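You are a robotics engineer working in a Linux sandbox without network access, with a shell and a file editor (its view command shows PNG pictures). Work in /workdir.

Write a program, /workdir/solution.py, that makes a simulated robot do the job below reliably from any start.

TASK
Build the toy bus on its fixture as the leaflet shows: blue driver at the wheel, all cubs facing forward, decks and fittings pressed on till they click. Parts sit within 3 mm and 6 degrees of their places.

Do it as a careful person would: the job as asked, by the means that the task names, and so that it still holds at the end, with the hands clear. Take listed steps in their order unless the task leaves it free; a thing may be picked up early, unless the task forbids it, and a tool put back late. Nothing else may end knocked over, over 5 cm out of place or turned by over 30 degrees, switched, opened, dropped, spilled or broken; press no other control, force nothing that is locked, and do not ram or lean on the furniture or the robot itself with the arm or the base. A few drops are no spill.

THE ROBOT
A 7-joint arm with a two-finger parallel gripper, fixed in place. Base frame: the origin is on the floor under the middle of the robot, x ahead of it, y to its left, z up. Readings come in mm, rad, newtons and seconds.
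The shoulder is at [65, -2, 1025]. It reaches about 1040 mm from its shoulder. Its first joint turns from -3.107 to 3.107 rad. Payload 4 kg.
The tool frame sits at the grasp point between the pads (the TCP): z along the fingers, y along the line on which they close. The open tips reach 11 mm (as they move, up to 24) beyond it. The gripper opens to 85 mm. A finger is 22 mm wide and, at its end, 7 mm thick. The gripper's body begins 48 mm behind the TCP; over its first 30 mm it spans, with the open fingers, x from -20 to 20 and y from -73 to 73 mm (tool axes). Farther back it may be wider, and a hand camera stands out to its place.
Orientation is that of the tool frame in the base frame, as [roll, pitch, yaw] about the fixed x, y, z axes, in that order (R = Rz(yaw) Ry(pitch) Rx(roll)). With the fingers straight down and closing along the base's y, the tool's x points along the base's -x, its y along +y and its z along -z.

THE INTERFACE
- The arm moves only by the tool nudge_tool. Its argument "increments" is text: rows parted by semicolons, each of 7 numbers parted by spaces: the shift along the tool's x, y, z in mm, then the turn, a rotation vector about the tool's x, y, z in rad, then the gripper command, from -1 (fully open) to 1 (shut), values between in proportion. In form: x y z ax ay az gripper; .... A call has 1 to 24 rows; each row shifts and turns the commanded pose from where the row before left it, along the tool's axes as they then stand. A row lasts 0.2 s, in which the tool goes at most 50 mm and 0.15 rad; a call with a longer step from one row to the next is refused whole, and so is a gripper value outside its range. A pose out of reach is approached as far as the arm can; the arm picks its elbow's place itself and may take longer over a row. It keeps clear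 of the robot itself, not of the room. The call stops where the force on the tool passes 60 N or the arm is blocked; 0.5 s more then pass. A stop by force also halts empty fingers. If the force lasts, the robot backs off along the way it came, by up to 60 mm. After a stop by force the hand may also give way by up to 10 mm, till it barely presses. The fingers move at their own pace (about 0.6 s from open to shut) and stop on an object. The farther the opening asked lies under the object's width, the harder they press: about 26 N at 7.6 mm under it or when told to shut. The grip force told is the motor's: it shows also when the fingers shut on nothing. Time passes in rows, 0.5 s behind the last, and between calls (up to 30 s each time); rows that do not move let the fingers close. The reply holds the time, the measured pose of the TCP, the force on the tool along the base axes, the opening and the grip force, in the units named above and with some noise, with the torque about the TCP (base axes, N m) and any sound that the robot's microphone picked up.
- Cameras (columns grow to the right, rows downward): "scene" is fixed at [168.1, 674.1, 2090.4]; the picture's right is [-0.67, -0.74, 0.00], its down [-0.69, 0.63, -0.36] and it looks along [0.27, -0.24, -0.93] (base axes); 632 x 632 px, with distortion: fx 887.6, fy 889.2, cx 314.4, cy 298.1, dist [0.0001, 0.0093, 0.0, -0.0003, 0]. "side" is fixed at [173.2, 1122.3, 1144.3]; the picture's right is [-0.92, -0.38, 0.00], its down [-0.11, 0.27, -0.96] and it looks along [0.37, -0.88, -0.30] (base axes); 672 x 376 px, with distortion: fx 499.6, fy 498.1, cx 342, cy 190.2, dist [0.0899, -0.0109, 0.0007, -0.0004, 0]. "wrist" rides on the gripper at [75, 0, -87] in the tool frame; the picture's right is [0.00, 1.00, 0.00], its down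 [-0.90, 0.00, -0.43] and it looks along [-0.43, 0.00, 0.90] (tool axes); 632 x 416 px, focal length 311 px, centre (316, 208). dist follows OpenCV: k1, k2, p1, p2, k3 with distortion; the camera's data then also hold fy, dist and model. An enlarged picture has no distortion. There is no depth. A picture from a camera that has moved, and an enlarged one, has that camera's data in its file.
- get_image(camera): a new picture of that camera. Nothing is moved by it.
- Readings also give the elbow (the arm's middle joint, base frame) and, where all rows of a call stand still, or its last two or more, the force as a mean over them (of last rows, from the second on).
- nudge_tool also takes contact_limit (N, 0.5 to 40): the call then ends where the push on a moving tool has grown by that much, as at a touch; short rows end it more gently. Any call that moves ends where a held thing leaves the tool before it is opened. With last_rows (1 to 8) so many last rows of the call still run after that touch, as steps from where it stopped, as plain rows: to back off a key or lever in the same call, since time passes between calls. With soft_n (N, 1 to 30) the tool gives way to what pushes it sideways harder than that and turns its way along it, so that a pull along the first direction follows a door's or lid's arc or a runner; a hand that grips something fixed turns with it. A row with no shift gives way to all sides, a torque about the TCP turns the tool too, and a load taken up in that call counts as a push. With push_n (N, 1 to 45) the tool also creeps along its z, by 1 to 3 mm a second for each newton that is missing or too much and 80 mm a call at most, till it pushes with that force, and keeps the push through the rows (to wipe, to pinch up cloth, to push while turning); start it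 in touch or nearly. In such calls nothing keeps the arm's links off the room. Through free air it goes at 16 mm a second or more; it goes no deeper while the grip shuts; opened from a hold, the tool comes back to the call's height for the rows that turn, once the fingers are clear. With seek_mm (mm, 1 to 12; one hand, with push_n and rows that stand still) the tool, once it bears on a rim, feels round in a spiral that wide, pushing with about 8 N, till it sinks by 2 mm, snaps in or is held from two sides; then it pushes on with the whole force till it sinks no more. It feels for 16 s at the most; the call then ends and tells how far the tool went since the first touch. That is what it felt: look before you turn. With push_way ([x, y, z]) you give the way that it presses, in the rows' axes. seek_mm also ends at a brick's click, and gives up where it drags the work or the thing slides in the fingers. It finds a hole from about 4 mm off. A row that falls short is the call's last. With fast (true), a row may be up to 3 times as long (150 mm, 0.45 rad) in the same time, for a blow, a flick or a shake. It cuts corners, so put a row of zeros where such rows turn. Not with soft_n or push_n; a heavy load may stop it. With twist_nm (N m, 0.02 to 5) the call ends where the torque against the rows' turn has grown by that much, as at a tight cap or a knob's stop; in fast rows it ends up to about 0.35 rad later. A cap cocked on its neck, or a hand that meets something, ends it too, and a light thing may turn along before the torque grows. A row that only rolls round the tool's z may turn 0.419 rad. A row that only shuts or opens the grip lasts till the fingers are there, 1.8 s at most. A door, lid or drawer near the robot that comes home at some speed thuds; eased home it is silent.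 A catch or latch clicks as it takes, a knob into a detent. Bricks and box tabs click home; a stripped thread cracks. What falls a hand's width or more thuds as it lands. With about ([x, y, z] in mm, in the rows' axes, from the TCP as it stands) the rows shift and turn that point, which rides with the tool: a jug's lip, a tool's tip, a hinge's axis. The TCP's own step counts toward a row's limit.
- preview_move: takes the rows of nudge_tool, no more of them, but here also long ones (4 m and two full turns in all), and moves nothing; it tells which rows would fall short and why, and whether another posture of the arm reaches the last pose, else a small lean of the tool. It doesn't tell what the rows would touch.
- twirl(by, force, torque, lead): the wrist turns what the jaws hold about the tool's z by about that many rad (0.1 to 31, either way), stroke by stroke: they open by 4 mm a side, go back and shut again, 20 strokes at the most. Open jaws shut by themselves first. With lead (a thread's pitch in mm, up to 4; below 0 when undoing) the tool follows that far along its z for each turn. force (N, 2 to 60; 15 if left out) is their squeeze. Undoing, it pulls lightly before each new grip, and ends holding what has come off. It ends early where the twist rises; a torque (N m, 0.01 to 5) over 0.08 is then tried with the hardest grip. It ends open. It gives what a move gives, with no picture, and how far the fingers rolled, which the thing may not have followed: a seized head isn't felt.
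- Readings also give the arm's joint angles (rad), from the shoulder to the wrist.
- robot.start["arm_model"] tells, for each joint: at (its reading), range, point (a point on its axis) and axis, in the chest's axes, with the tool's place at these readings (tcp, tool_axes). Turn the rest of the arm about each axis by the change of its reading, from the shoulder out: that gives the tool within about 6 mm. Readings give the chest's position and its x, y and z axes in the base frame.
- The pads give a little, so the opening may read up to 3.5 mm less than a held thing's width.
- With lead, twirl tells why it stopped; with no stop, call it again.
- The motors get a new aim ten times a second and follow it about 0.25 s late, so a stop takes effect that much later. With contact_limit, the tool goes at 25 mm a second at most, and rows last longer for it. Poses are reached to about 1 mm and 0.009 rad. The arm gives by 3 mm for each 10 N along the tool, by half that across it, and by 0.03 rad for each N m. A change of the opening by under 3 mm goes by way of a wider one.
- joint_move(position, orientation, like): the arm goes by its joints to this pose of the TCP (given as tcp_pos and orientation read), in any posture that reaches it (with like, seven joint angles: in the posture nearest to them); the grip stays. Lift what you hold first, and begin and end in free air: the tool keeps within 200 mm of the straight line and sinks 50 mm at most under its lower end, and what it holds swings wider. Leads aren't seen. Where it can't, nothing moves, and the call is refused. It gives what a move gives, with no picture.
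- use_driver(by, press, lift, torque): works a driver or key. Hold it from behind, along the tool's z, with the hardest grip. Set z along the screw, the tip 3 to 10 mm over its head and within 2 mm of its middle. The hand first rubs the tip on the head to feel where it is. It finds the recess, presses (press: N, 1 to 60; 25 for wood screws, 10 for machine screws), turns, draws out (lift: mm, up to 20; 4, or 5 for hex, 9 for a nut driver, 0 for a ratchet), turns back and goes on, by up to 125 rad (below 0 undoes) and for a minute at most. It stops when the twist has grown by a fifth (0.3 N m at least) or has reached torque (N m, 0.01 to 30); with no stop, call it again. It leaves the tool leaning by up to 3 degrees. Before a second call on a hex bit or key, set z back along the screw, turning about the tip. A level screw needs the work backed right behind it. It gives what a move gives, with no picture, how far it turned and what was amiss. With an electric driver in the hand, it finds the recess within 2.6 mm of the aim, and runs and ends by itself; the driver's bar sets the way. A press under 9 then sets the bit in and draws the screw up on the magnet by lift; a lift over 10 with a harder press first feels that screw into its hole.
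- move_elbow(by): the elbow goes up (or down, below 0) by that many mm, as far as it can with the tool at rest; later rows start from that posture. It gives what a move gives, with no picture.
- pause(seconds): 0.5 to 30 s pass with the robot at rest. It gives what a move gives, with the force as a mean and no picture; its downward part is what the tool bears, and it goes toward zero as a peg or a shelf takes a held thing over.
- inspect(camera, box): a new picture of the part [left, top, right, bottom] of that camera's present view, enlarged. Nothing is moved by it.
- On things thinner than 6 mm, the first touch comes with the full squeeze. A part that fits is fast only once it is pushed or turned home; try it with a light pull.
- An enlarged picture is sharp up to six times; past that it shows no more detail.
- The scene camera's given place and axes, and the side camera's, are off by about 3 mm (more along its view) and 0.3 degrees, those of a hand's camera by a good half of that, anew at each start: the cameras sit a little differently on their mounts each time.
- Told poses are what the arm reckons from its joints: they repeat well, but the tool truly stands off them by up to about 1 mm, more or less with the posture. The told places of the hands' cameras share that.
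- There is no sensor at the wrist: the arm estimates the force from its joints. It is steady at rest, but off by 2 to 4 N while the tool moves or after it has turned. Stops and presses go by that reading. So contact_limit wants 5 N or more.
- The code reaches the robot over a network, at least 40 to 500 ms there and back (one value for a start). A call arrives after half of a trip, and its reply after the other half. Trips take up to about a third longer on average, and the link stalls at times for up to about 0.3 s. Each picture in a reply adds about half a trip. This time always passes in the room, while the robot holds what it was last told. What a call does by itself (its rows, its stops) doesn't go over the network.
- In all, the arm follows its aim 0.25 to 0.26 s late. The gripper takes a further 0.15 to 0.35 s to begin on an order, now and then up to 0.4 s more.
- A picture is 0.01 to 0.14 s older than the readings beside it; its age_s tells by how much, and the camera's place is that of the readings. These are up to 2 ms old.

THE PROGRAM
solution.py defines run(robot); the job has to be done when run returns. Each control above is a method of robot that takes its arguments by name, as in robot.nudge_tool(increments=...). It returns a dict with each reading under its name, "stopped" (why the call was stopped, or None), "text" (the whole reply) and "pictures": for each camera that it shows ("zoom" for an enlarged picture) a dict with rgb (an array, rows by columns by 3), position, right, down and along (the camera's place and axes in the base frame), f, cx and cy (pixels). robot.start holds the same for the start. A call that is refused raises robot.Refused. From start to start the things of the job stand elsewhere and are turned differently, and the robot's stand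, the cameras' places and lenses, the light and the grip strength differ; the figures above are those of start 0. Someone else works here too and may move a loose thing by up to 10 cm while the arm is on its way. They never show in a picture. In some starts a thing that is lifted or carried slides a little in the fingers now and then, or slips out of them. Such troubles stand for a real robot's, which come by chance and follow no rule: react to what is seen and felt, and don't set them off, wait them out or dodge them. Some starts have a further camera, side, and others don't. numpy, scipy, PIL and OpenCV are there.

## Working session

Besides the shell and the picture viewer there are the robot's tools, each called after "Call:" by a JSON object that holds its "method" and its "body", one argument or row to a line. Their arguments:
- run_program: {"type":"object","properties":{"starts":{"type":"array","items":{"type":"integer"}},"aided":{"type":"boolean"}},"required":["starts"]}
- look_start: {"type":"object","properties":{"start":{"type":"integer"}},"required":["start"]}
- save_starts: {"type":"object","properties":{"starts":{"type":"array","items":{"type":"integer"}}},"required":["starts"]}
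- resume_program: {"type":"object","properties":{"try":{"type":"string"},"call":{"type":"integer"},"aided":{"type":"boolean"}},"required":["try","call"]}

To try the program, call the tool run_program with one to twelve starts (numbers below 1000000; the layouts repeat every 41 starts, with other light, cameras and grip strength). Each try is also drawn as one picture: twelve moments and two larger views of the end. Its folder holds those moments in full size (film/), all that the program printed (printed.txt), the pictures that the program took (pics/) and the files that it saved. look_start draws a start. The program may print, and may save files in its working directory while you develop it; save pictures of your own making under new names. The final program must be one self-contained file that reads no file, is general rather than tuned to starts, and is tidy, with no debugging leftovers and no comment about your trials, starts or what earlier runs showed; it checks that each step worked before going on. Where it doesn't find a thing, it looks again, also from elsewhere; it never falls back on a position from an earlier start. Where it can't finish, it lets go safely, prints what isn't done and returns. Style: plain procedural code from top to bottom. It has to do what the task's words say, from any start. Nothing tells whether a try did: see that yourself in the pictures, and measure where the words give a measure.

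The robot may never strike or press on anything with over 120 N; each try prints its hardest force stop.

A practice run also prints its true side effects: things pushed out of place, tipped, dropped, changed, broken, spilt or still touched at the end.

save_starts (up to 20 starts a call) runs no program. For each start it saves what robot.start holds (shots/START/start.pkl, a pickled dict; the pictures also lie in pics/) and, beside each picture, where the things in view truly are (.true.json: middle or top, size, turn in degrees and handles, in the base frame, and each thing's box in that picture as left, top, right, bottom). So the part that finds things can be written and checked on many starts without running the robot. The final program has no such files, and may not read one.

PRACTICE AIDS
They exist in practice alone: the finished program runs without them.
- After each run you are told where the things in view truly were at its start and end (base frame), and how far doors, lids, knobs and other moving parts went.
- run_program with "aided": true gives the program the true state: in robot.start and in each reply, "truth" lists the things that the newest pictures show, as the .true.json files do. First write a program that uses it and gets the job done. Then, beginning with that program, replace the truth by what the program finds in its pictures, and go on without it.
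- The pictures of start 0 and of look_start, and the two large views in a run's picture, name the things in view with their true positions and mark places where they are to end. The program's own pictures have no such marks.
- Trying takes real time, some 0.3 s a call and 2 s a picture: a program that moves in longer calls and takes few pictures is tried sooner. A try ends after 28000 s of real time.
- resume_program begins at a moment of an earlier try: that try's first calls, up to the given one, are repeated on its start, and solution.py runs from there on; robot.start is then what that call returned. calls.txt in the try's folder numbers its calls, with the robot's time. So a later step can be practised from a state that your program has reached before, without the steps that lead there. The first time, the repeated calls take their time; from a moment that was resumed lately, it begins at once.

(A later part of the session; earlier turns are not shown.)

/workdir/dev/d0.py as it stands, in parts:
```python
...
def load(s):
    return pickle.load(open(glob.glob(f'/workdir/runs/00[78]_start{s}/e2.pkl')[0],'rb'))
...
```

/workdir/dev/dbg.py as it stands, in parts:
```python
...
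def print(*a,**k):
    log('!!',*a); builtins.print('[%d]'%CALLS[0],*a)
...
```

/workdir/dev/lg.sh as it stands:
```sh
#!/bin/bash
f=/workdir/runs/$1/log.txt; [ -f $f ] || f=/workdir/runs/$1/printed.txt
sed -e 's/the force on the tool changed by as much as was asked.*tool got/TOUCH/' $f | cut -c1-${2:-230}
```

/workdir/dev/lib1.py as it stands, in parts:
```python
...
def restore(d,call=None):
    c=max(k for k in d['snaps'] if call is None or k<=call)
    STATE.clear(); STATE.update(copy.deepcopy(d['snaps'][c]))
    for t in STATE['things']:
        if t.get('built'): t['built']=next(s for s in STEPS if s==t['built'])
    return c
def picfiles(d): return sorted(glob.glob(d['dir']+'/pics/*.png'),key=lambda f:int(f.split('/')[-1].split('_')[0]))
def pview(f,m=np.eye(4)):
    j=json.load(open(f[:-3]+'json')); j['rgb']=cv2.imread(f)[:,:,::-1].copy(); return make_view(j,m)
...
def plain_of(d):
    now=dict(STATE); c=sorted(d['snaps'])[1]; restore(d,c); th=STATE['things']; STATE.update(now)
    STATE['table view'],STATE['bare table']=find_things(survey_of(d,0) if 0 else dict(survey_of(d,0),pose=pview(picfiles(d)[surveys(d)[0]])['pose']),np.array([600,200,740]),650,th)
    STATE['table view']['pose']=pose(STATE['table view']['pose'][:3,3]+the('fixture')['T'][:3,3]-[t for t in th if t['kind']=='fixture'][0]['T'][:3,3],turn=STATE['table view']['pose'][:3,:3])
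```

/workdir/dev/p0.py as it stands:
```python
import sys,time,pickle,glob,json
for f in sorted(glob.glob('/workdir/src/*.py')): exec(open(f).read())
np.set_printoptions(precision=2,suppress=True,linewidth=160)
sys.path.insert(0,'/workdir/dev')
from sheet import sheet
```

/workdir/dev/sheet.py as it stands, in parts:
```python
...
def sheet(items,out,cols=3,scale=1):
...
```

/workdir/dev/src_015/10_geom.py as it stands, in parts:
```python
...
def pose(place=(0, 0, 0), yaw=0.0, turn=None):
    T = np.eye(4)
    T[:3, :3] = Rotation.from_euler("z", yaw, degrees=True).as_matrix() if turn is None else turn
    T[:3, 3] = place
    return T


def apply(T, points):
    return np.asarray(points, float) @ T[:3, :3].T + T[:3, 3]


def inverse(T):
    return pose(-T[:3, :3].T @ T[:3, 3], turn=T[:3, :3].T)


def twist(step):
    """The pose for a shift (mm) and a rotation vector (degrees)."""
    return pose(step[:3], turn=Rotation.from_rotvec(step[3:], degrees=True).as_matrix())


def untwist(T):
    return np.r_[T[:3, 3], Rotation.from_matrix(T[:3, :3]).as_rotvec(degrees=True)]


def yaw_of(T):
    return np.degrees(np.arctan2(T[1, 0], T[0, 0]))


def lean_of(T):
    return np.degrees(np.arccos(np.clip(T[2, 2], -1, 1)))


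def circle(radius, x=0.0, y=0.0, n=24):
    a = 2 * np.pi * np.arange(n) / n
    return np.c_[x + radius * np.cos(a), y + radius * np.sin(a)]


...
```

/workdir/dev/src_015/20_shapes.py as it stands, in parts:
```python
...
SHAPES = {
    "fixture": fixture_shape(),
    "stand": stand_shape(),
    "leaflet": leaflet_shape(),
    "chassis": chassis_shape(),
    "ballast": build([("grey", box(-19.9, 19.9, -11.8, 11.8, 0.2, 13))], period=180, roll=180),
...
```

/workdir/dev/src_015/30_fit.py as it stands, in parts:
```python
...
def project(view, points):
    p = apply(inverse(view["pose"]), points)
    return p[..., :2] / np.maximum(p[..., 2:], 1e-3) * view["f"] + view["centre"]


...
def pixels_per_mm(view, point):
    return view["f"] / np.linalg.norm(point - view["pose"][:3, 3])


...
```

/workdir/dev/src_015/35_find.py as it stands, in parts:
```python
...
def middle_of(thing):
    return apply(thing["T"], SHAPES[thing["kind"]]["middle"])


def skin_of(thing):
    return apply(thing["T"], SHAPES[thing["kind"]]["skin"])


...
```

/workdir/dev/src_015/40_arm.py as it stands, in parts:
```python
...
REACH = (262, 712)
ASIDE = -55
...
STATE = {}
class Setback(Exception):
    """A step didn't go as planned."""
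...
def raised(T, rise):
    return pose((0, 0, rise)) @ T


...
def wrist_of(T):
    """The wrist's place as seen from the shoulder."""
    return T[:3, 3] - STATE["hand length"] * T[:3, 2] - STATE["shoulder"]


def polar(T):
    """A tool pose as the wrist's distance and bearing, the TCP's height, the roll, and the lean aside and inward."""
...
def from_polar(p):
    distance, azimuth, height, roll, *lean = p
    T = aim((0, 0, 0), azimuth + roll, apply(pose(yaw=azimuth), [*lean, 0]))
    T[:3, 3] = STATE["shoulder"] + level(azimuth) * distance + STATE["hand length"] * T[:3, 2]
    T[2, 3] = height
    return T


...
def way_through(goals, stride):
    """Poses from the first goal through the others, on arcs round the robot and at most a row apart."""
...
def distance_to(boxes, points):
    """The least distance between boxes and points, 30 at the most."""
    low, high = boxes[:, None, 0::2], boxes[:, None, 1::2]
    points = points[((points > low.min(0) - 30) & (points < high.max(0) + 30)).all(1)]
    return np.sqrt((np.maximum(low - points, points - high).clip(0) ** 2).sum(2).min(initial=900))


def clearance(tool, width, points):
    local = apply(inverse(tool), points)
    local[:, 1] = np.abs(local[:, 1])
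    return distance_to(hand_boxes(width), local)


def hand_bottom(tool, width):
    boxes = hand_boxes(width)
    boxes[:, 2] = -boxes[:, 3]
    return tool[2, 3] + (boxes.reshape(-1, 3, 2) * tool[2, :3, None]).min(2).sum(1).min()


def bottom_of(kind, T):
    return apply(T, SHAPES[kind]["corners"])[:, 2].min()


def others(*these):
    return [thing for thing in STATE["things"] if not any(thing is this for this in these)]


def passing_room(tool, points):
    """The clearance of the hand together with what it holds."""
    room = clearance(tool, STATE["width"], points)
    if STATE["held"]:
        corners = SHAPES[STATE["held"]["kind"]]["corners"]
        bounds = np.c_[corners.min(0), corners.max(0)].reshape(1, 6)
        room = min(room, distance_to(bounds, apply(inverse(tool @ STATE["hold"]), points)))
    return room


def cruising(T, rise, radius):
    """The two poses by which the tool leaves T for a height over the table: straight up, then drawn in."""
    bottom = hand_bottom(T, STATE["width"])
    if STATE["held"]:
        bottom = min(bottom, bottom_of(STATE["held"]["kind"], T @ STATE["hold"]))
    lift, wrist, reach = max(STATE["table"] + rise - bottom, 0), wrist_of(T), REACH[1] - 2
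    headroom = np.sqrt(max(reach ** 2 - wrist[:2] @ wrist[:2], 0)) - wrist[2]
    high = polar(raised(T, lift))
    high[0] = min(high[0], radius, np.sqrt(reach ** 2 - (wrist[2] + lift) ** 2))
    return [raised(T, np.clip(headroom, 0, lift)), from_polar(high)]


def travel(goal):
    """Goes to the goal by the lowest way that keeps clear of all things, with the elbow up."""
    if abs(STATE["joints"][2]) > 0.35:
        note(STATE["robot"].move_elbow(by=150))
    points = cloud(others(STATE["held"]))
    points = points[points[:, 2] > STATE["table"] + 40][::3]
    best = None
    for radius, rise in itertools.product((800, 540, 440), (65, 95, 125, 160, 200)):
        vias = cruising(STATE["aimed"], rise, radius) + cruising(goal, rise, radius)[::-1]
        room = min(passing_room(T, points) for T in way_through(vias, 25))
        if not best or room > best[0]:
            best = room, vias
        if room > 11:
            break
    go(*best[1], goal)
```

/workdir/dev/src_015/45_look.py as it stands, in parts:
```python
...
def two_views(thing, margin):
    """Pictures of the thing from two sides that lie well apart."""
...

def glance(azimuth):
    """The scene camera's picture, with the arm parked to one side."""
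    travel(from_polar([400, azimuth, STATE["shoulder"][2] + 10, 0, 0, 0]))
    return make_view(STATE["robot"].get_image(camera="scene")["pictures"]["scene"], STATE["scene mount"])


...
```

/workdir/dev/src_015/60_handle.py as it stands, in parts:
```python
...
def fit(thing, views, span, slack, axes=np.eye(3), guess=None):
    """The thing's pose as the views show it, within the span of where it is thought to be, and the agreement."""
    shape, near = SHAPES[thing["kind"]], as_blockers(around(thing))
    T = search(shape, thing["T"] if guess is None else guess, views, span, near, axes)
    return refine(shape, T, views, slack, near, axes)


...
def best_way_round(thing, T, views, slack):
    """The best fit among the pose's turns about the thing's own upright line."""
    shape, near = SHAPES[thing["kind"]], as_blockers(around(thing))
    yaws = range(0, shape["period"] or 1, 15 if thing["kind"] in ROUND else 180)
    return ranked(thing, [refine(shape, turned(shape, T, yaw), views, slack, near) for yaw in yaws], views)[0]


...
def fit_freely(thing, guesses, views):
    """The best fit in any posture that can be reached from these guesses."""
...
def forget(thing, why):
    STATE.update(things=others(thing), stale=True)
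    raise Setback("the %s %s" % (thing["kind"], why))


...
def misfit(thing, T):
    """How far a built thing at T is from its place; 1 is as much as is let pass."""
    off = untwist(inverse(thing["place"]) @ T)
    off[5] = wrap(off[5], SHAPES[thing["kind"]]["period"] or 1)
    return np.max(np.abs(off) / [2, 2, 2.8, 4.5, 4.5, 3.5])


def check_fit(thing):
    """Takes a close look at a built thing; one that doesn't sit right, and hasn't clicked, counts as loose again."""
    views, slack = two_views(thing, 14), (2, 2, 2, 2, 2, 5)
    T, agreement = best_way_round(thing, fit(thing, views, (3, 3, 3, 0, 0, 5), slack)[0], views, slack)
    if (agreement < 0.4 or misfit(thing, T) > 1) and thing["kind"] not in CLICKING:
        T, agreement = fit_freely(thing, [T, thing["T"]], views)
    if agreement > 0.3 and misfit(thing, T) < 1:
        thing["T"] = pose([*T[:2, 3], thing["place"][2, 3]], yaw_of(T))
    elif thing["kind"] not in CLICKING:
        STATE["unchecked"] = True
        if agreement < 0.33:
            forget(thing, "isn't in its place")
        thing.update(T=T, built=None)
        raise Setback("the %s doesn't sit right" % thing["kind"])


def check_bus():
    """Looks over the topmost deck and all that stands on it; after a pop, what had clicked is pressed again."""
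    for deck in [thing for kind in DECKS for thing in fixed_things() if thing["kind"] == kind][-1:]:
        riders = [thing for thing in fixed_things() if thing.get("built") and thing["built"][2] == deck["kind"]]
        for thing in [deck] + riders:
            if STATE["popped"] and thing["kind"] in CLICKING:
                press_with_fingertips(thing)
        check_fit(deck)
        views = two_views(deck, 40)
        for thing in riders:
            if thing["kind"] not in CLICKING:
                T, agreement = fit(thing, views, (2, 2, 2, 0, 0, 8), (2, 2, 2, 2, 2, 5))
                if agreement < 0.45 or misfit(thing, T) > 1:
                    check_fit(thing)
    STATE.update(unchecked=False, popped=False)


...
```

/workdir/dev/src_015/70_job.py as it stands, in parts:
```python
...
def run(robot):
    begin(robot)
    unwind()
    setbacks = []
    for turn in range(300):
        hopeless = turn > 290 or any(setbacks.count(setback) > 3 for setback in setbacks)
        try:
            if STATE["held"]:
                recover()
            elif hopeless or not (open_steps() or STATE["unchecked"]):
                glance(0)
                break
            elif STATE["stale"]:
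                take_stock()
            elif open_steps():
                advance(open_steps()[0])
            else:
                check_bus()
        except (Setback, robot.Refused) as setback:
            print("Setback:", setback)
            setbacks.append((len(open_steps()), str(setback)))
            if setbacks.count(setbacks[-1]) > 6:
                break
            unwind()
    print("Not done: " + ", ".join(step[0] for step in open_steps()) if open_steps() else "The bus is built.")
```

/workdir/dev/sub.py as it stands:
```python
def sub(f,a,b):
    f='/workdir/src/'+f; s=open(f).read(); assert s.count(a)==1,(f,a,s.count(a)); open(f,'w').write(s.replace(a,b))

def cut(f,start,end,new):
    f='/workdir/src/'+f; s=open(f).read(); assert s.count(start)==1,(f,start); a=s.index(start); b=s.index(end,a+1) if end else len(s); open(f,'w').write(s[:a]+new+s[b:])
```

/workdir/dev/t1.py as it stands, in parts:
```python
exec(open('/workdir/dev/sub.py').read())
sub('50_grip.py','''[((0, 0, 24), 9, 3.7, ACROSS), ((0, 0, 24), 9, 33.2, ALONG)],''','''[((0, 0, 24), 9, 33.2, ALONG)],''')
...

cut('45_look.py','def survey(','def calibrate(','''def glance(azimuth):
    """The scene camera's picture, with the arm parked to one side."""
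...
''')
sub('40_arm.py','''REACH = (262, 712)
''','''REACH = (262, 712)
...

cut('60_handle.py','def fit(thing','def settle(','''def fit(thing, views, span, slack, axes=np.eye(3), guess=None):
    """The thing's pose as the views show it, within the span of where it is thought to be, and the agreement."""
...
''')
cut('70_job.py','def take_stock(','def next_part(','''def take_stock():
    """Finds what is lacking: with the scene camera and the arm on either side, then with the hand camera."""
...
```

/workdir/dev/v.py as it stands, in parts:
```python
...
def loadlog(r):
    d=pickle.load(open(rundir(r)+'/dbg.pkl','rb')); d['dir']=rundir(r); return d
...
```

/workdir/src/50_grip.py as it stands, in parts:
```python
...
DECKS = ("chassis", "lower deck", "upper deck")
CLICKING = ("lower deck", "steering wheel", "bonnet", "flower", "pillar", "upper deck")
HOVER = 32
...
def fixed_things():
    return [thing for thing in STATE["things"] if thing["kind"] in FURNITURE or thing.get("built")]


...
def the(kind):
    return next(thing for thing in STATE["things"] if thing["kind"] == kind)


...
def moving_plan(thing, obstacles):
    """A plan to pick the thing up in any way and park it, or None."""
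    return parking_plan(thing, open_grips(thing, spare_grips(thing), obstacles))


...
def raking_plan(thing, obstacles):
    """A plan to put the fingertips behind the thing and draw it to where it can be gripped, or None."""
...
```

```bash
cd /workdir && dev/lg.sh 015_start12 220 | awk '/STEP 15/,/STEP 17/'; cat dev/v.py; ls runs/015_start12/pics | grep -n scene.png
```

```text
STEP 15 ('upper deck', None, 'lower deck', (-16, 0, 72)) call 512 t=905 cpu 86
 check_bus call 512
    [513] move_elbow out of reach, approached as far as the arm can: row 1 tcp [621.2 247.6 902.9] w 17.9 [ 0.59  0.86  0.41  1.04 -0.32  1.3  -2.16]
    [516] move_elbow out of reach, approached as far as the arm can: row 1 tcp [601.8 291.  887.1] w 17.9 [ 0.55  0.86  0.13  1.05 -0.11  1.24 -2.29]
  fit[519] check_fit lower deck a=0.61 d= [-0.33 -0.38  2.61 -1.61  1.19  0.09]
    [520] move_elbow out of reach, approached as far as the arm can: row 1 tcp [601.6 291.3 887. ] w 17.9 [ 0.36  0.88 -0.3   1.04  0.24  1.25  0.65]
  fit[524] check_bus cub a=0.75 d= [ 0.62  0.53  2.72 -0.41 -0.09 -0.35]
  fit[524] check_bus cub a=0.58 d= [-0.05 -0.05 -0.39  2.68  0.01 -0.84]
  fit[524] check_bus cub a=0.59 d= [-0.45 -0.15  0.61  0.3   0.33 -0.31]
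  fit[528] look_over upper deck a=0.78 d= [ 1.2   0.51  0.68  0.   -0.    0.17]
  SHIFT upper deck [773.   621.77 741.74] yaw -167.7 lean 0 tilt 48 w 52.2 64.2 room 6.0 to [449.99 491.51 741.46] lean 0 
  fit[535] reach_for upper deck a=0.80 d= [ 0.55 -0.47  0.   -0.    0.   -0.04]
  fit[539] in_hand upper deck a=0.74 d= [-0.38 -0.24 -0.33  0.   -1.1  -0.  ]
  held w=52.1 f=39.5
    [542]  stopped in row 18: TOUCH tcp [449.8 432.  764.5] w 52.1 
  pressed 6: off [-0.19 -0.02 -0.12] F [ 1.1  0.9 -2.5]
    [545] move_elbow out of reach, approached as far as the arm can: row 1 tcp [449.7 432.1 789.8] w 64.1 [ 0.03  1.05 -0.7   1.87 -1.39  0.19  2.6 ]
    [548] move_elbow out of reach, approached as far as the arm can: row 1 tcp [450.1 491.5 847.1] w 64.1 [ 1.04  0.94  0.35  1.04 -0.3   1.2   0.97]
  fit[551] look_over upper deck a=0.69 d= [-1.02  0.64 -0.25  0.    0.    0.37]
  pick upper deck [448.97 492.15 741.21] yaw -89.6 lean 0 tilt 0 w 52.0 64.0 room 5.9 to [600.54 306.33 837.46] lean 0 
    [552] move_elbow out of reach, approached as far as the arm can: row 1 tcp [450.1 491.8 847.2] w 64.1 [ 1.08  0.95  0.43  1.05 -0.37  1.21 -2.14]
    [557] move_elbow out of reach, approached as far as the arm can: row 1 tcp [ 295.7 -328.7 1034. ] w 64.1 [-0.56  0.26  0.5   1.63 -0.12  1.29  0.13]
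  fit[560] reach_for upper deck a=0.67 d= [ 0.66 -0.59  0.    0.    0.    0.02]
  fit[564] in_hand upper deck a=0.67 d= [-0.32 -0.04  0.44 -0.    0.15 -0.  ]
  held w=52.1 f=39.3
  fit[567] in_hand upper deck a=0.66 d= [-0.07 -0.06  0.2  -0.   -0.25  0.  ]
    [571]  heard: snap | stopped in row 19: TOUCH tcp [600.9 307.  862.3] w 52.1 
  pressed 9: off [0.36 0.93 0.05] F [-0.7 -1.   0.7]
  fit[578] check_fit upper deck a=0.68 d= [ 0.19  0.9  -0.04  0.16  0.18  0.57]
STEP 16 ('windscreen', None, 'upper deck', (47.3, 0, 7.8)) call 578 t=1030 cpu 94
    [579] move_elbow out of reach, approached as far as the arm can: row 1 tcp [601.  306.7 943. ] w 58.5 [ 0.65  0.85  0.34  0.91 -0.26  1.42 -2.21]
  fit[583] look_over windscreen a=0.18 d= [-0.52 -1.07 -0.02 -0.   -0.    0.19]
  fit[583] FREE look_over windscreen a=0.58 d= [-19.16   4.38  -9.83 -25.02 -91.71   3.85]
     lean 95 bottom 0.8
  SHIFT windscreen [651.94 560.98 748.13] yaw -53.6 lean 95 tilt 24 w 30.5 42.5 room 6.0 to [498.   467.91 749.13] lean 96 
  fit[590] reach_for windscreen a=0.72 d= [ 0.18  0.26  0.    0.   -0.   -0.4 ]
  fit[594] in_hand windscreen a=0.61 d= [-0.57  0.17  0.81 -0.   -0.27 -0.  ]
  held w=31.1 f=39.6
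    [596] move_elbow out of reach, approached as far as the arm can: row 1 tcp [635.8 558.5 788.7] w 31.1 [ 0.66  1.24 -0.02  0.62 -0.29  0.97  0.8 ]
    [598]  stopped in row 17: TOUCH tcp [486.2 455.5 769.3] w 31.1 
  pressed 6: off [ 0.74 -0.05  0.91] F [-0.4  0.   0.3]
    [601] move_elbow out of reach, approached as far as the arm can: row 1 tcp [485.5 456.  794.3] w 42.3 [ 0.48  0.92 -0.21  1.42 -0.48  0.69  1.65]
  fit[606] look_over windscreen a=0.45 d= [-1.2   0.9   0.09  0.    0.    0.51]
  fit[606] FREE look_over windscreen a=0.57 d= [-0.21  0.06 -2.77  0.12  1.11  0.69]
     lean 95 bottom -0.5
  SHIFT windscreen [497.77 468.14 746.09] yaw 21.8 lean 95 tilt 0 w 33.2 45.2 room 6.0 to [497.96 468.07 746.66] lean 96 
    [607] move_elbow out of reach, approached as far as the arm can: row 1 tcp [483.2 463.5 828.9] w 42.3 [ 0.96  0.96  0.3   1.06 -0.27  1.16 -1.41]
    [612] move_elbow out of reach, approached as far as the arm can: row 1 tcp [ 292.5 -327.5 1037.1] w 45.6 [-0.54  0.25  0.53  1.63 -0.13  1.29  0.14]
  fit[615] reach_for windscreen a=0.55 d= [ 0.28 -0.45  0.    0.   -0.   -0.05]
  fit[619] in_hand windscreen a=0.71 d= [ 0.82 -0.06 -0.46  0.    1.4   0.  ]
  held w=33.9 f=39.9
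    [622]  stopped in row 17: TOUCH tcp [493.4 466.3 765.9] w 33.9 
  pressed 6: off [ 0.65 -0.07 -0.29] F [-2.7  2.3  2.5]
  fit[629] look_over windscreen a=0.57 d= [ 0.77  0.19  0.01  0.   -0.    0.3 ]
  fit[629] FREE look_over windscreen a=0.59 d= [ 0.73  0.21  0.12  0.45 -1.04  0.24]
     lean 97 bottom -0.2
  SHIFT windscreen [498.64 468.33 747.08] yaw 19.8 lean 97 tilt 40 w 33.2 45.2 room 6.0 to [483.41 463.47 741.46] lean 0 
    [630] move_elbow out of reach, approached as far as the arm can: row 1 tcp [483.2 463.7 826.8] w 45.6 [ 0.71  0.97 -0.27  1.05  0.24  1.15  2.23]
    [635] move_elbow out of reach, approached as far as the arm can: row 1 tcp [ 294.1 -328.  1035.8] w 45.9 [-0.56  0.26  0.5   1.62 -0.12  1.3   0.13]
  fit[638] reach_for windscreen a=0.66 d= [-1.11 -0.11  0.   -0.    0.   -0.08]
  fit[642] in_hand windscreen a=0.62 d= [ 0.8  -0.11 -0.01  0.    1.53 -0.  ]
  held w=33.9 f=39.5
    [646]  stopped in row 18: TOUCH tcp [460.1 463.7 763.4] w 33.9 
  pressed 6: off [ 0.18  0.23 -0.57] F [-0.6  1.1  1. ]
    [651] move_elbow out of reach, approached as far as the arm can: row 1 tcp [484.  464.2 838.7] w 45.6 [ 0.7   0.97 -0.31  1.02  0.27  1.19 -1.72]
  fit[654] look_over windscreen a=0.70 d= [ 2.36  0.43 -0.22 -0.   -0.    1.46]
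  pick windscreen [485.77 463.9  741.24] yaw 1.5 lean 0 tilt 0 w 33.2 45.2 room 6.0 to [601.42 259.95 845.26] lean 0 
    [655] move_elbow out of reach, approached as far as the arm can: row 1 tcp [483.9 464.2 838.8] w 45.6 [ 0.79  0.95 -0.1   1.03  0.09  1.18  1.53]
    [660] move_elbow out of reach, approached as far as the arm can: row 1 tcp [ 295.3 -327.6 1035.4] w 45.6 [-0.46  0.27  0.64  1.63 -0.16  1.3   0.17]
  fit[663] reach_for windscreen a=0.79 d= [ 0.06 -0.11 -0.    0.    0.   -0.01]
  fit[667] in_hand windscreen a=0.77 d= [-0.25 -0.15  0.75  0.   -0.83 -0.  ]
  held w=33.9 f=39.8
  fit[670] in_hand windscreen a=0.79 d= [ 0.34 -0.05  1.28 -0.   -0.67 -0.  ]
  SLID [ 0.61 -0.05  1.34 -0.   -0.67 -0.  ]
    [674]  stopped in row 18: TOUCH tcp [602.  259.9 883.9] w 33.9 
  pressed 9: off [ 0.53  0.2  -0.28] F [-1.3  0.5 -0.6]
  fit[681] check_fit windscreen a=0.68 d= [ 0.1   0.22 -0.45  0.11 -0.15  0.18]
STEP 17 ('cub', 'orange', 'upper deck', (-39, 0, 4)) call 681 t=1244 cpu 120
exec(open('/workdir/dev/p0.py').read())
def rundir(r): return sorted(glob.glob(f'/workdir/runs/{r}*'),key=len)[0]
def loadlog(r):
    d=pickle.load(open(rundir(r)+'/dbg.pkl','rb')); d['dir']=rundir(r); return d
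def full(d,v):
    if 'files' not in d:
        fs=sorted(glob.glob(d['dir']+'/pics/*_zoom.png'),key=lambda f:int(f.split('/')[-1].split('_')[0]))
        d['files']=[(f,json.load(open(f[:-3]+'json'))) for f in fs]
    f=min(d['files'],key=lambda x:np.abs(np.array(x[1]['position'])-v['told'][:3,3]).sum()+abs(x[1]['f']-v['f'])+abs(x[1]['cx']-0.5-v['centre'][0]))[0]
    return dict(v,rgb=cv2.imread(f)[:,:,::-1].copy())
def overlay(shape,T,v,others=(),img=None,n=700):
    im=(v['rgb'] if img is None else img).copy()
    pts,px,nr,_=trace(shape,T,v,others,n)
    if len(px)==0: return im
    off,w=match(v,px,nr,max(1,0.2*pixels_per_mm(v,T[:3,3])))
    for (a,b),ww in zip(px,w): cv2.circle(im,(int(a*16),int(b*16)),12,(0,255,0) if ww>0.4 else (255,255,0),-1,cv2.LINE_AA,4)
    return im
def near_of(e): return [(SHAPES[k],T) for k,T in e['near']]
def show(d,es,out='/workdir/dev/m1.png',cols=3,scale=0.7,key='T'):
    it=[]
    for e in es:
        for v in e['views']: it.append(('%d %s %s %.2f'%(v['call'],e['who'],e['kind'],e['a']),overlay(SHAPES[e['kind']],e[key],full(d,v),near_of(e))))
    sheet(it,out,cols,scale)
2:000_scene.png
8:005_scene.png
42:043_scene.png
58:084_scene.png
74:120_scene.png
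90:156_scene.png
114:205_scene.png
130:243_scene.png
146:274_scene.png
162:310_scene.png
178:347_scene.png
194:379_scene.png
210:411_scene.png
226:445_scene.png
242:478_scene.png
258:507_scene.png
274:538_scene.png
298:578_scene.png
308:603_scene.png
324:635_scene.png
334:659_scene.png
344:682_scene.png
354:707_scene.png
370:739_scene.png
386:771_scene.png
402:805_scene.png
426:846_scene.png
```

```bash
cd /workdir && cat > dev/t.py <<'EOF'
exec(open('/workdir/dev/lib1.py').read())
d=loadlog('015_start12'); restore(d,528)
ws=the('windscreen'); it=[]
for f in picfiles(d):
    n=int(f.split('/')[-1].split('_')[0])
    if 500<n<610:
        v=pview(f); p=project(v,middle_of(ws)); im=v['rgb'].copy()
        cv2.circle(im,tuple(np.int32(np.clip(p,-5000,5000))),int(25*pixels_per_mm(v,middle_of(ws))),(255,0,0),1)
        if f.endswith('scene.png'):
            x,y=np.int32(p); im=cv2.resize(im[max(y-70,0):y+70,max(x-105,0):x+105],(632,416))
        it.append((f.split('/')[-1],im))
sheet(it,'/workdir/dev/m1.png',4,0.6)
EOF
python3 dev/t.py
```

```text
(no output)
```

View /workdir/dev/m1.png

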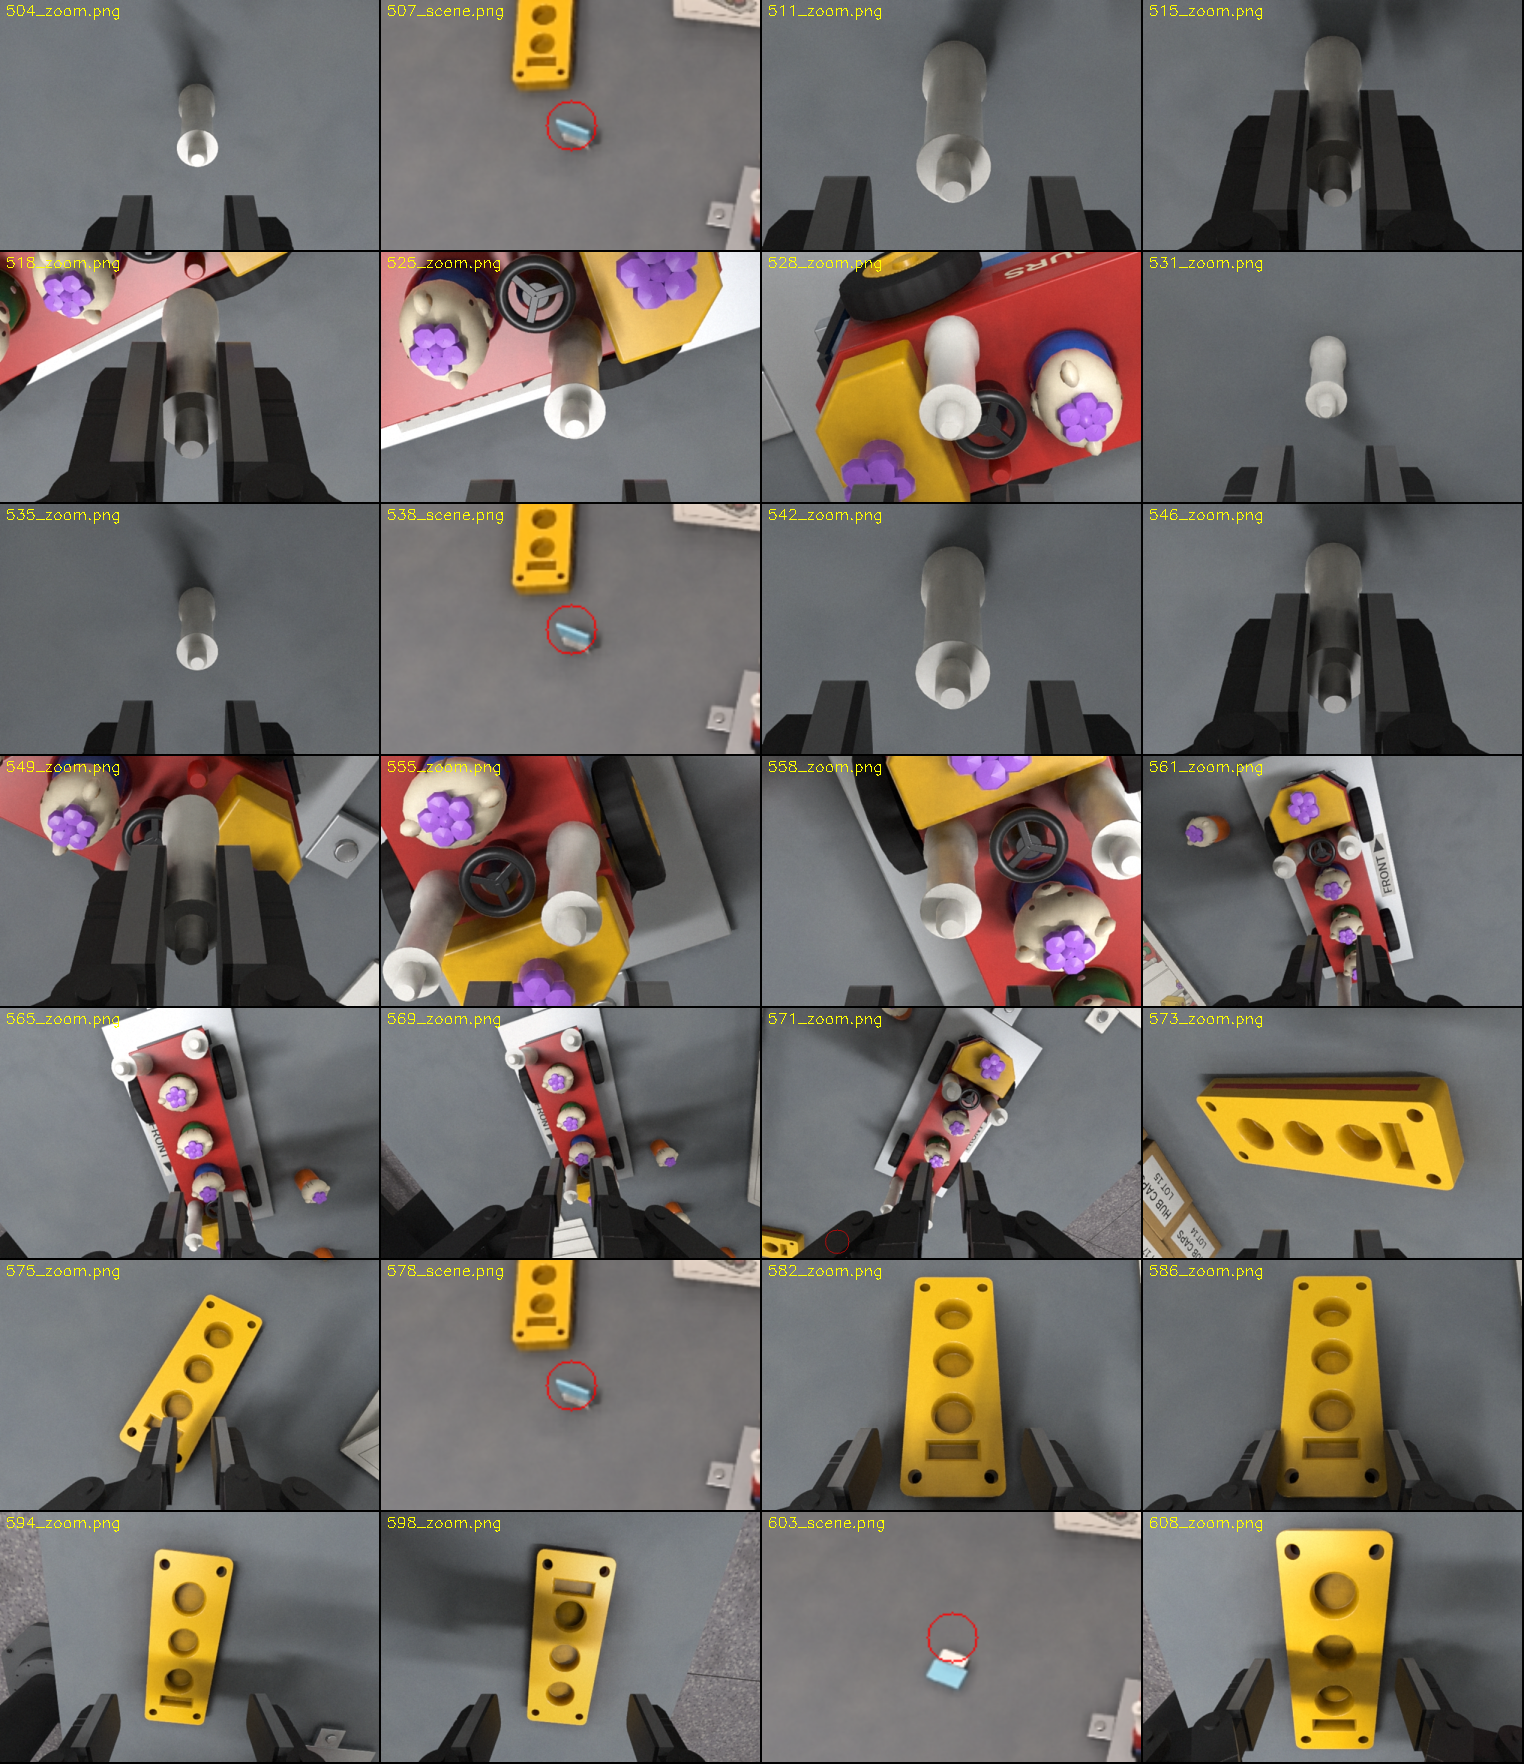

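```bash
cd /workdir && cat > dev/t.py <<'EOF'
exec(open('/workdir/dev/lib1.py').read())
d=loadlog('015_start12'); restore(d,100); plain_of(d); tv=STATE['table view'],STATE['bare table']
restore(d,528); STATE['table view'],STATE['bare table']=tv
ws=the('windscreen'); th=the('upper deck')
plan=moving_plan(th,others(th)); tool=th['T']@plan['pose']; print(polar(tool),np.linalg.norm(wrist_of(tool)),plan['goal'][:3,3],plan['pose'])
STATE.update(held=th,hold=inverse(plan['pose']),aimed=raised(tool,20),width=52,joints=[0]*7)
def go(*goals):
    for T in way_through([STATE['aimed'],*goals],20):
        print(T[:3,3],polar(T),'deck bottom %.1f lean %.1f'%(bottom_of('upper deck',T@STATE['hold'])-STATE['table'],lean_of(T@STATE['hold'])),'hand %.1f'%(hand_bottom(T,52)-STATE['table']),'room %.1f'%passing_room(T,skin_of(ws)))
travel(raised(plan['goal']@plan['pose'],HOVER))
EOF
python3 dev/t.py; sed -n 536,545p runs/015_start12/calls.txt
```

```text
[704.01  52.86 764.62 -40.58 -31.22 -36.46] 705.9985902752662 [449.99 491.51 741.46] [[-0.67 -0.   -0.74 59.36]
 [-0.    1.    0.   -0.  ]
 [ 0.74 -0.   -0.67 22.88]
 [ 0.    0.    0.    1.  ]]
[715.   609.14 784.62] [704.01  52.86 784.62 -40.58 -31.22 -36.46] deck bottom 20.7 lean 0.0 hand 21.2 room 30.0
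[715.   609.14 799.39] [704.01  52.86 799.39 -40.58 -31.22 -36.46] deck bottom 35.5 lean 0.0 hand 35.9 room 30.0
[715.   609.14 814.16] [704.01  52.86 814.16 -40.58 -31.22 -36.46] deck bottom 50.2 lean 0.0 hand 50.7 room 30.0
[715.   609.14 828.94] [704.01  52.86 828.94 -40.58 -31.22 -36.46] deck bottom 65.0 lean 0.0 hand 65.5 room 30.0
[705.92 591.63 828.94] [689.07  51.47 828.94 -34.87 -27.13 -35.68] deck bottom 57.2 lean 3.6 hand 64.1 room 30.0
[695.51 575.13 828.94] [674.13  50.08 828.94 -29.16 -23.04 -34.9 ] deck bottom 50.1 lean 6.9 hand 63.1 room 30.0
[683.9  559.66 828.94] [659.19  48.69 828.94 -23.45 -18.94 -34.12] deck bottom 43.7 lean 9.8 hand 62.5 room 30.0
[671.21 545.22 828.94] [644.25  47.3  828.94 -17.74 -14.85 -33.34] deck bottom 38.2 lean 12.2 hand 62.2 room 30.0
[657.58 531.82 828.94] [629.32  45.91 828.94 -12.04 -10.76 -32.56] deck bottom 33.7 lean 14.3 hand 62.2 room 27.1
[643.14 519.44 828.94] [614.38  44.52 828.94  -6.33  -6.67 -31.78] deck bottom 30.2 lean 15.9 hand 62.5 room 20.5
[628.02 508.05 828.94] [599.44  43.13 828.94  -0.62  -2.57 -30.99] deck bottom 27.8 lean 17.1 hand 62.9 room 11.7
[612.36 497.62 828.94] [584.5   41.74 828.94   5.09   1.52 -30.21] deck bottom 26.5 lean 17.8 hand 63.5 room 4.1
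[596.28 488.1  828.94] [569.56  40.35 828.94  10.8    5.61 -29.43] deck bottom 26.3 lean 18.0 hand 64.1 room 0.0
[579.89 479.45 828.94] [554.62  38.95 828.94  16.5    9.71 -28.65] deck bottom 26.5 lean 17.8 hand 63.5 room 0.0
[563.32 471.59 828.94] [539.69  37.56 828.94  22.21  13.8  -27.87] deck bottom 27.8 lean 17.1 hand 62.9 room 12.2
[546.67 464.46 828.94] [524.75  36.17 828.94  27.92  17.89 -27.09] deck bottom 30.2 lean 15.9 hand 62.5 room 30.0
[530.03 457.98 828.94] [509.81  34.78 828.94  33.63  21.98 -26.31] deck bottom 33.7 lean 14.3 hand 62.2 room 30.0
[513.5  452.06 828.94] [494.87  33.39 828.94  39.34  26.08 -25.53] deck bottom 38.2 lean 12.2 hand 62.2 room 30.0
[497.17 446.61 828.94] [479.93  32.   828.94  45.04  30.17 -24.75] deck bottom 43.7 lean 9.8 hand 62.5 room 30.0
[481.1  441.54 828.94] [464.99  30.61 828.94  50.75  34.26 -23.97] deck bottom 50.1 lean 6.9 hand 63.1 room 30.0
[465.35 436.75 828.94] [450.06  29.22 828.94  56.46  38.36 -23.19] deck bottom 57.2 lean 3.6 hand 64.1 room 30.0
[449.99 432.14 828.94] [435.12  27.83 828.94  62.17  42.45 -22.41] deck bottom 65.0 lean 0.0 hand 65.5 room 30.0
[449.99 432.14 812.64] [435.12  27.83 812.64  62.17  42.45 -22.41] deck bottom 48.7 lean 0.0 hand 49.2 room 30.0
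[449.99 432.14 796.34] [435.12  27.83 796.34  62.17  42.45 -22.41] deck bottom 32.4 lean 0.0 hand 32.9 room 30.0
536 952.5 s nudge_tool
537 955.1 s nudge_tool
538 956.5 s nudge_tool
539 956.5 s inspect
540 957.5 s nudge_tool
541 961.3 s nudge_tool
542 965.5 s nudge_tool
543 966.6 s nudge_tool
544 967.6 s nudge_tool
545 973.1 s move_elbow
```

```bash
cd /workdir && cat > dev/e.py <<'EOF'
exec(open('/workdir/dev/sub.py').read())
cut('40_arm.py','def bottom_of(kind, T):','def travel(goal):','''def bottom_of(kind, T):
    return apply(T, SHAPES[kind]["corners"])[:, 2].min()


def others(*these):
    return [thing for thing in STATE["things"] if not any(thing is this for this in these)]


def height_of(tool):
    """How high the hand, together with what it holds, is above the table."""
    held = bottom_of(STATE["held"]["kind"], tool @ STATE["hold"]) if STATE["held"] else np.inf
    return min(hand_bottom(tool, STATE["width"]), held) - STATE["table"]


def passing_room(tool, points):
    """The clearance of the hand together with what it holds."""
    room = min(clearance(tool, STATE["width"], points), height_of(tool) - 15)
    if STATE["held"]:
        corners = SHAPES[STATE["held"]["kind"]]["corners"]
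        bounds = np.c_[corners.min(0), corners.max(0)].reshape(1, 6)
        room = min(room, distance_to(bounds, apply(inverse(tool @ STATE["hold"]), points)))
    return room


def cruising(T, rise, radius):
    """The two poses by which the tool leaves T for a height over the table: straight up, then drawn in."""
    lift, wrist, reach = max(rise - height_of(T), 0), wrist_of(T), REACH[1] - 2
    headroom = np.sqrt(max(reach ** 2 - wrist[:2] @ wrist[:2], 0)) - wrist[2]
    high = polar(raised(T, lift))
    high[0] = min(high[0], radius, np.sqrt(reach ** 2 - (wrist[2] + lift) ** 2))
    return [raised(T, np.clip(headroom, 0, lift)), from_polar(high)]


''')
sub('40_arm.py','''points[:, 2] > STATE["table"] + 40][::3]''','''points[:, 2] > STATE["table"] + 12][::3]''')
sub('45_look.py','''def glance(azimuth):
    """The scene camera's picture, with the arm parked to one side."""
    travel(from_polar([400, azimuth, STATE["shoulder"][2] + 10, 0, 0, 0]))
''','''def park(azimuth):
    travel(from_polar([400, azimuth, STATE["shoulder"][2] + 10, 0, 0, 0]))


def glance(azimuth):
    """The scene camera's picture, with the arm parked to one side."""
    park(azimuth)
''')
sub('70_job.py','''                glance(0)
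''','''                park(ASIDE)
''')
cut('60_handle.py','def check_fit(thing):','def check_bus():','''def riders(thing):
    """The parts that have been built on the thing."""
    return [other for other in fixed_things() if other.get("built") and other["built"][2] == thing["kind"]]


def check_fit(thing):
    """Takes a close look at a built thing; if it sits wrong, and nothing holds it, it counts as loose again."""
    views, slack = two_views(thing, 14), (2, 2, 2, 2, 2, 5)
    free = thing["kind"] not in CLICKING and not riders(thing)
    T, agreement = best_way_round(thing, fit(thing, views, (3, 3, 3, 0, 0, 5), slack)[0], views, slack)
    if free and (agreement < 0.4 or misfit(thing, T) > 1):
        T, agreement = fit_freely(thing, [T, thing["T"]], views)
    if agreement > 0.3 and misfit(thing, T) < 1:
        T = pose([*T[:2, 3], thing["place"][2, 3]], yaw_of(T))
        thing["T"] = T @ twist(untwist(inverse(T) @ thing["T"]) / 2) if thing["kind"] in DECKS else T
    elif free:
        STATE["unchecked"] = True
        if agreement < 0.33:
            forget(thing, "isn't in its place")
        thing.update(T=T, built=None)
        raise Setback("the %s doesn't sit right" % thing["kind"])


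''')
sub('60_handle.py','''        riders = [thing for thing in fixed_things() if thing.get("built") and thing["built"][2] == deck["kind"]]
        for thing in [deck] + riders:''','''        for thing in [deck] + riders(deck):''')
sub('60_handle.py','''        for thing in riders:''','''        for thing in riders(deck):''')
EOF
python3 dev/e.py && python3 dev/t.py | tail -32
```

```text
[704.01  52.86 764.62 -40.58 -31.22 -36.46] 705.9985902752662 [449.99 491.51 741.46] [[-0.67 -0.   -0.74 59.36]
 [-0.    1.    0.   -0.  ]
 [ 0.74 -0.   -0.67 22.88]
 [ 0.    0.    0.    1.  ]]
[715.   609.14 784.62] [704.01  52.86 784.62 -40.58 -31.22 -36.46] deck bottom 20.7 lean 0.0 hand 21.2 room 5.7
[715.   609.14 803.2 ] [704.01  52.86 803.2  -40.58 -31.22 -36.46] deck bottom 39.3 lean 0.0 hand 39.8 room 24.3
[715.   609.14 821.78] [704.01  52.86 821.78 -40.58 -31.22 -36.46] deck bottom 57.8 lean 0.0 hand 58.3 room 30.0
[715.   609.14 840.36] [704.01  52.86 840.36 -40.58 -31.22 -36.46] deck bottom 76.4 lean 0.0 hand 76.9 room 30.0
[715.   609.14 858.94] [704.01  52.86 858.94 -40.58 -31.22 -36.46] deck bottom 95.0 lean 0.0 hand 95.5 room 30.0
[705.92 591.63 858.94] [689.07  51.47 858.94 -34.87 -27.13 -35.68] deck bottom 87.2 lean 3.6 hand 94.1 room 30.0
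[695.51 575.13 858.94] [674.13  50.08 858.94 -29.16 -23.04 -34.9 ] deck bottom 80.1 lean 6.9 hand 93.1 room 30.0
[683.9  559.66 858.94] [659.19  48.69 858.94 -23.45 -18.94 -34.12] deck bottom 73.7 lean 9.8 hand 92.5 room 30.0
[671.21 545.22 858.94] [644.25  47.3  858.94 -17.74 -14.85 -33.34] deck bottom 68.2 lean 12.2 hand 92.2 room 30.0
[657.58 531.82 858.94] [629.32  45.91 858.94 -12.04 -10.76 -32.56] deck bottom 63.7 lean 14.3 hand 92.2 room 30.0
[643.14 519.44 858.94] [614.38  44.52 858.94  -6.33  -6.67 -31.78] deck bottom 60.2 lean 15.9 hand 92.5 room 30.0
[628.02 508.05 858.94] [599.44  43.13 858.94  -0.62  -2.57 -30.99] deck bottom 57.8 lean 17.1 hand 92.9 room 30.0
[612.36 497.62 858.94] [584.5   41.74 858.94   5.09   1.52 -30.21] deck bottom 56.5 lean 17.8 hand 93.5 room 30.0
[596.28 488.1  858.94] [569.56  40.35 858.94  10.8    5.61 -29.43] deck bottom 56.3 lean 18.0 hand 94.1 room 26.8
[579.89 479.45 858.94] [554.62  38.95 858.94  16.5    9.71 -28.65] deck bottom 56.5 lean 17.8 hand 93.5 room 26.2
[563.32 471.59 858.94] [539.69  37.56 858.94  22.21  13.8  -27.87] deck bottom 57.8 lean 17.1 hand 92.9 room 30.0
[546.67 464.46 858.94] [524.75  36.17 858.94  27.92  17.89 -27.09] deck bottom 60.2 lean 15.9 hand 92.5 room 30.0
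[530.03 457.98 858.94] [509.81  34.78 858.94  33.63  21.98 -26.31] deck bottom 63.7 lean 14.3 hand 92.2 room 30.0
[513.5  452.06 858.94] [494.87  33.39 858.94  39.34  26.08 -25.53] deck bottom 68.2 lean 12.2 hand 92.2 room 30.0
[497.17 446.61 858.94] [479.93  32.   858.94  45.04  30.17 -24.75] deck bottom 73.7 lean 9.8 hand 92.5 room 30.0
[481.1  441.54 858.94] [464.99  30.61 858.94  50.75  34.26 -23.97] deck bottom 80.1 lean 6.9 hand 93.1 room 30.0
[465.35 436.75 858.94] [450.06  29.22 858.94  56.46  38.36 -23.19] deck bottom 87.2 lean 3.6 hand 94.1 room 30.0
[449.99 432.14 858.94] [435.12  27.83 858.94  62.17  42.45 -22.41] deck bottom 95.0 lean 0.0 hand 95.5 room 30.0
[449.99 432.14 843.29] [435.12  27.83 843.29  62.17  42.45 -22.41] deck bottom 79.4 lean 0.0 hand 79.8 room 30.0
[449.99 432.14 827.64] [435.12  27.83 827.64  62.17  42.45 -22.41] deck bottom 63.7 lean 0.0 hand 64.2 room 30.0
[449.99 432.14 811.99] [435.12  27.83 811.99  62.17  42.45 -22.41] deck bottom 48.0 lean 0.0 hand 48.5 room 30.0
[449.99 432.14 796.34] [435.12  27.83 796.34  62.17  42.45 -22.41] deck bottom 32.4 lean 0.0 hand 32.9 room 17.4
```

```bash
cd /workdir && ls -la dev/cover*.pkl dev/c?.txt; grep FAIL dev/c1.txt dev/c2.txt | cut -c1-200; cat > dev/t.py <<'EOF'
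exec(open('/workdir/dev/lib1.py').read())
for f in sorted(glob.glob('/workdir/dev/cover?.pkl')):
  for r,st,i,goal in pickle.load(open(f,'rb')):
    d=loadlog(r); restore(d,100); plain_of(d); tv=STATE['table view'],STATE['bare table']
    STATE.clear(); STATE.update(st); STATE['table view'],STATE['bare table']=tv
    th=STATE['things'][i]
    print(r,th['kind'],apply(inverse(the('fixture')['T']),middle_of(th)).round(),'lean %.0f'%lean_of(th['T']),the('fixture')['T'][:3,3])
    print('  rake all',bool(raking_plan(th,others(th))))
    keep=STATE['things']; STATE['things']=fixed_things()+[th]
    p=raking_plan(th,others(th)); print('  rake fixed only',p and (p['way'],p['length'],polar(p['tool'])),'move',bool(moving_plan(th,others(th))))
EOF
python3 dev/t.py
```

```text
-rw-r--r-- 1 agent agent  4137 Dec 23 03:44 dev/c1.txt
-rw-r--r-- 1 agent agent  4536 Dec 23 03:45 dev/c2.txt
-rw-r--r-- 1 agent agent 20520 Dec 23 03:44 dev/cover1.pkl
-rw-r--r-- 1 agent agent  9661 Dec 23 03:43 dev/cover2.pkl
dev/c1.txt:FAIL 014_start6 step 10 flower rel [92. 30. 16.] lean 127 low 6 ['the flower offers no grip'] 19s
dev/c1.txt:FAIL 014_start14 step 8 cub rel [ 1. 59. 15.] lean 75 low 0 ['the cub offers no grip'] 28s
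dev/c2.txt:FAIL 014_start16 step 6 cub rel [ 3. 81. 10.] lean 89 low -0 ['the cub offers no grip'] 12s
014_start6 flower [92. 30. 16.] lean 127 [599.38 239.78 741.03]
  rake all False
  rake fixed only (array([-0.78, -0.62,  0.  ]), 85, array([682.93,  -2.53, 776.72, -48.96,  38.05,  17.21])) move False
014_start14 cub [ 1. 59. 15.] lean 75 [650.02 189.3  740.41]
  rake all False
  rake fixed only None move False
014_start16 cub [ 3. 81. 10.] lean 89 [648.63 240.87 741.42]
  rake all False
  rake fixed only (array([ 0.1 , -0.99,  0.  ]), 45, array([695.07,  13.29, 771.06,  -7.38,  23.8 ,  -3.08])) move False
```

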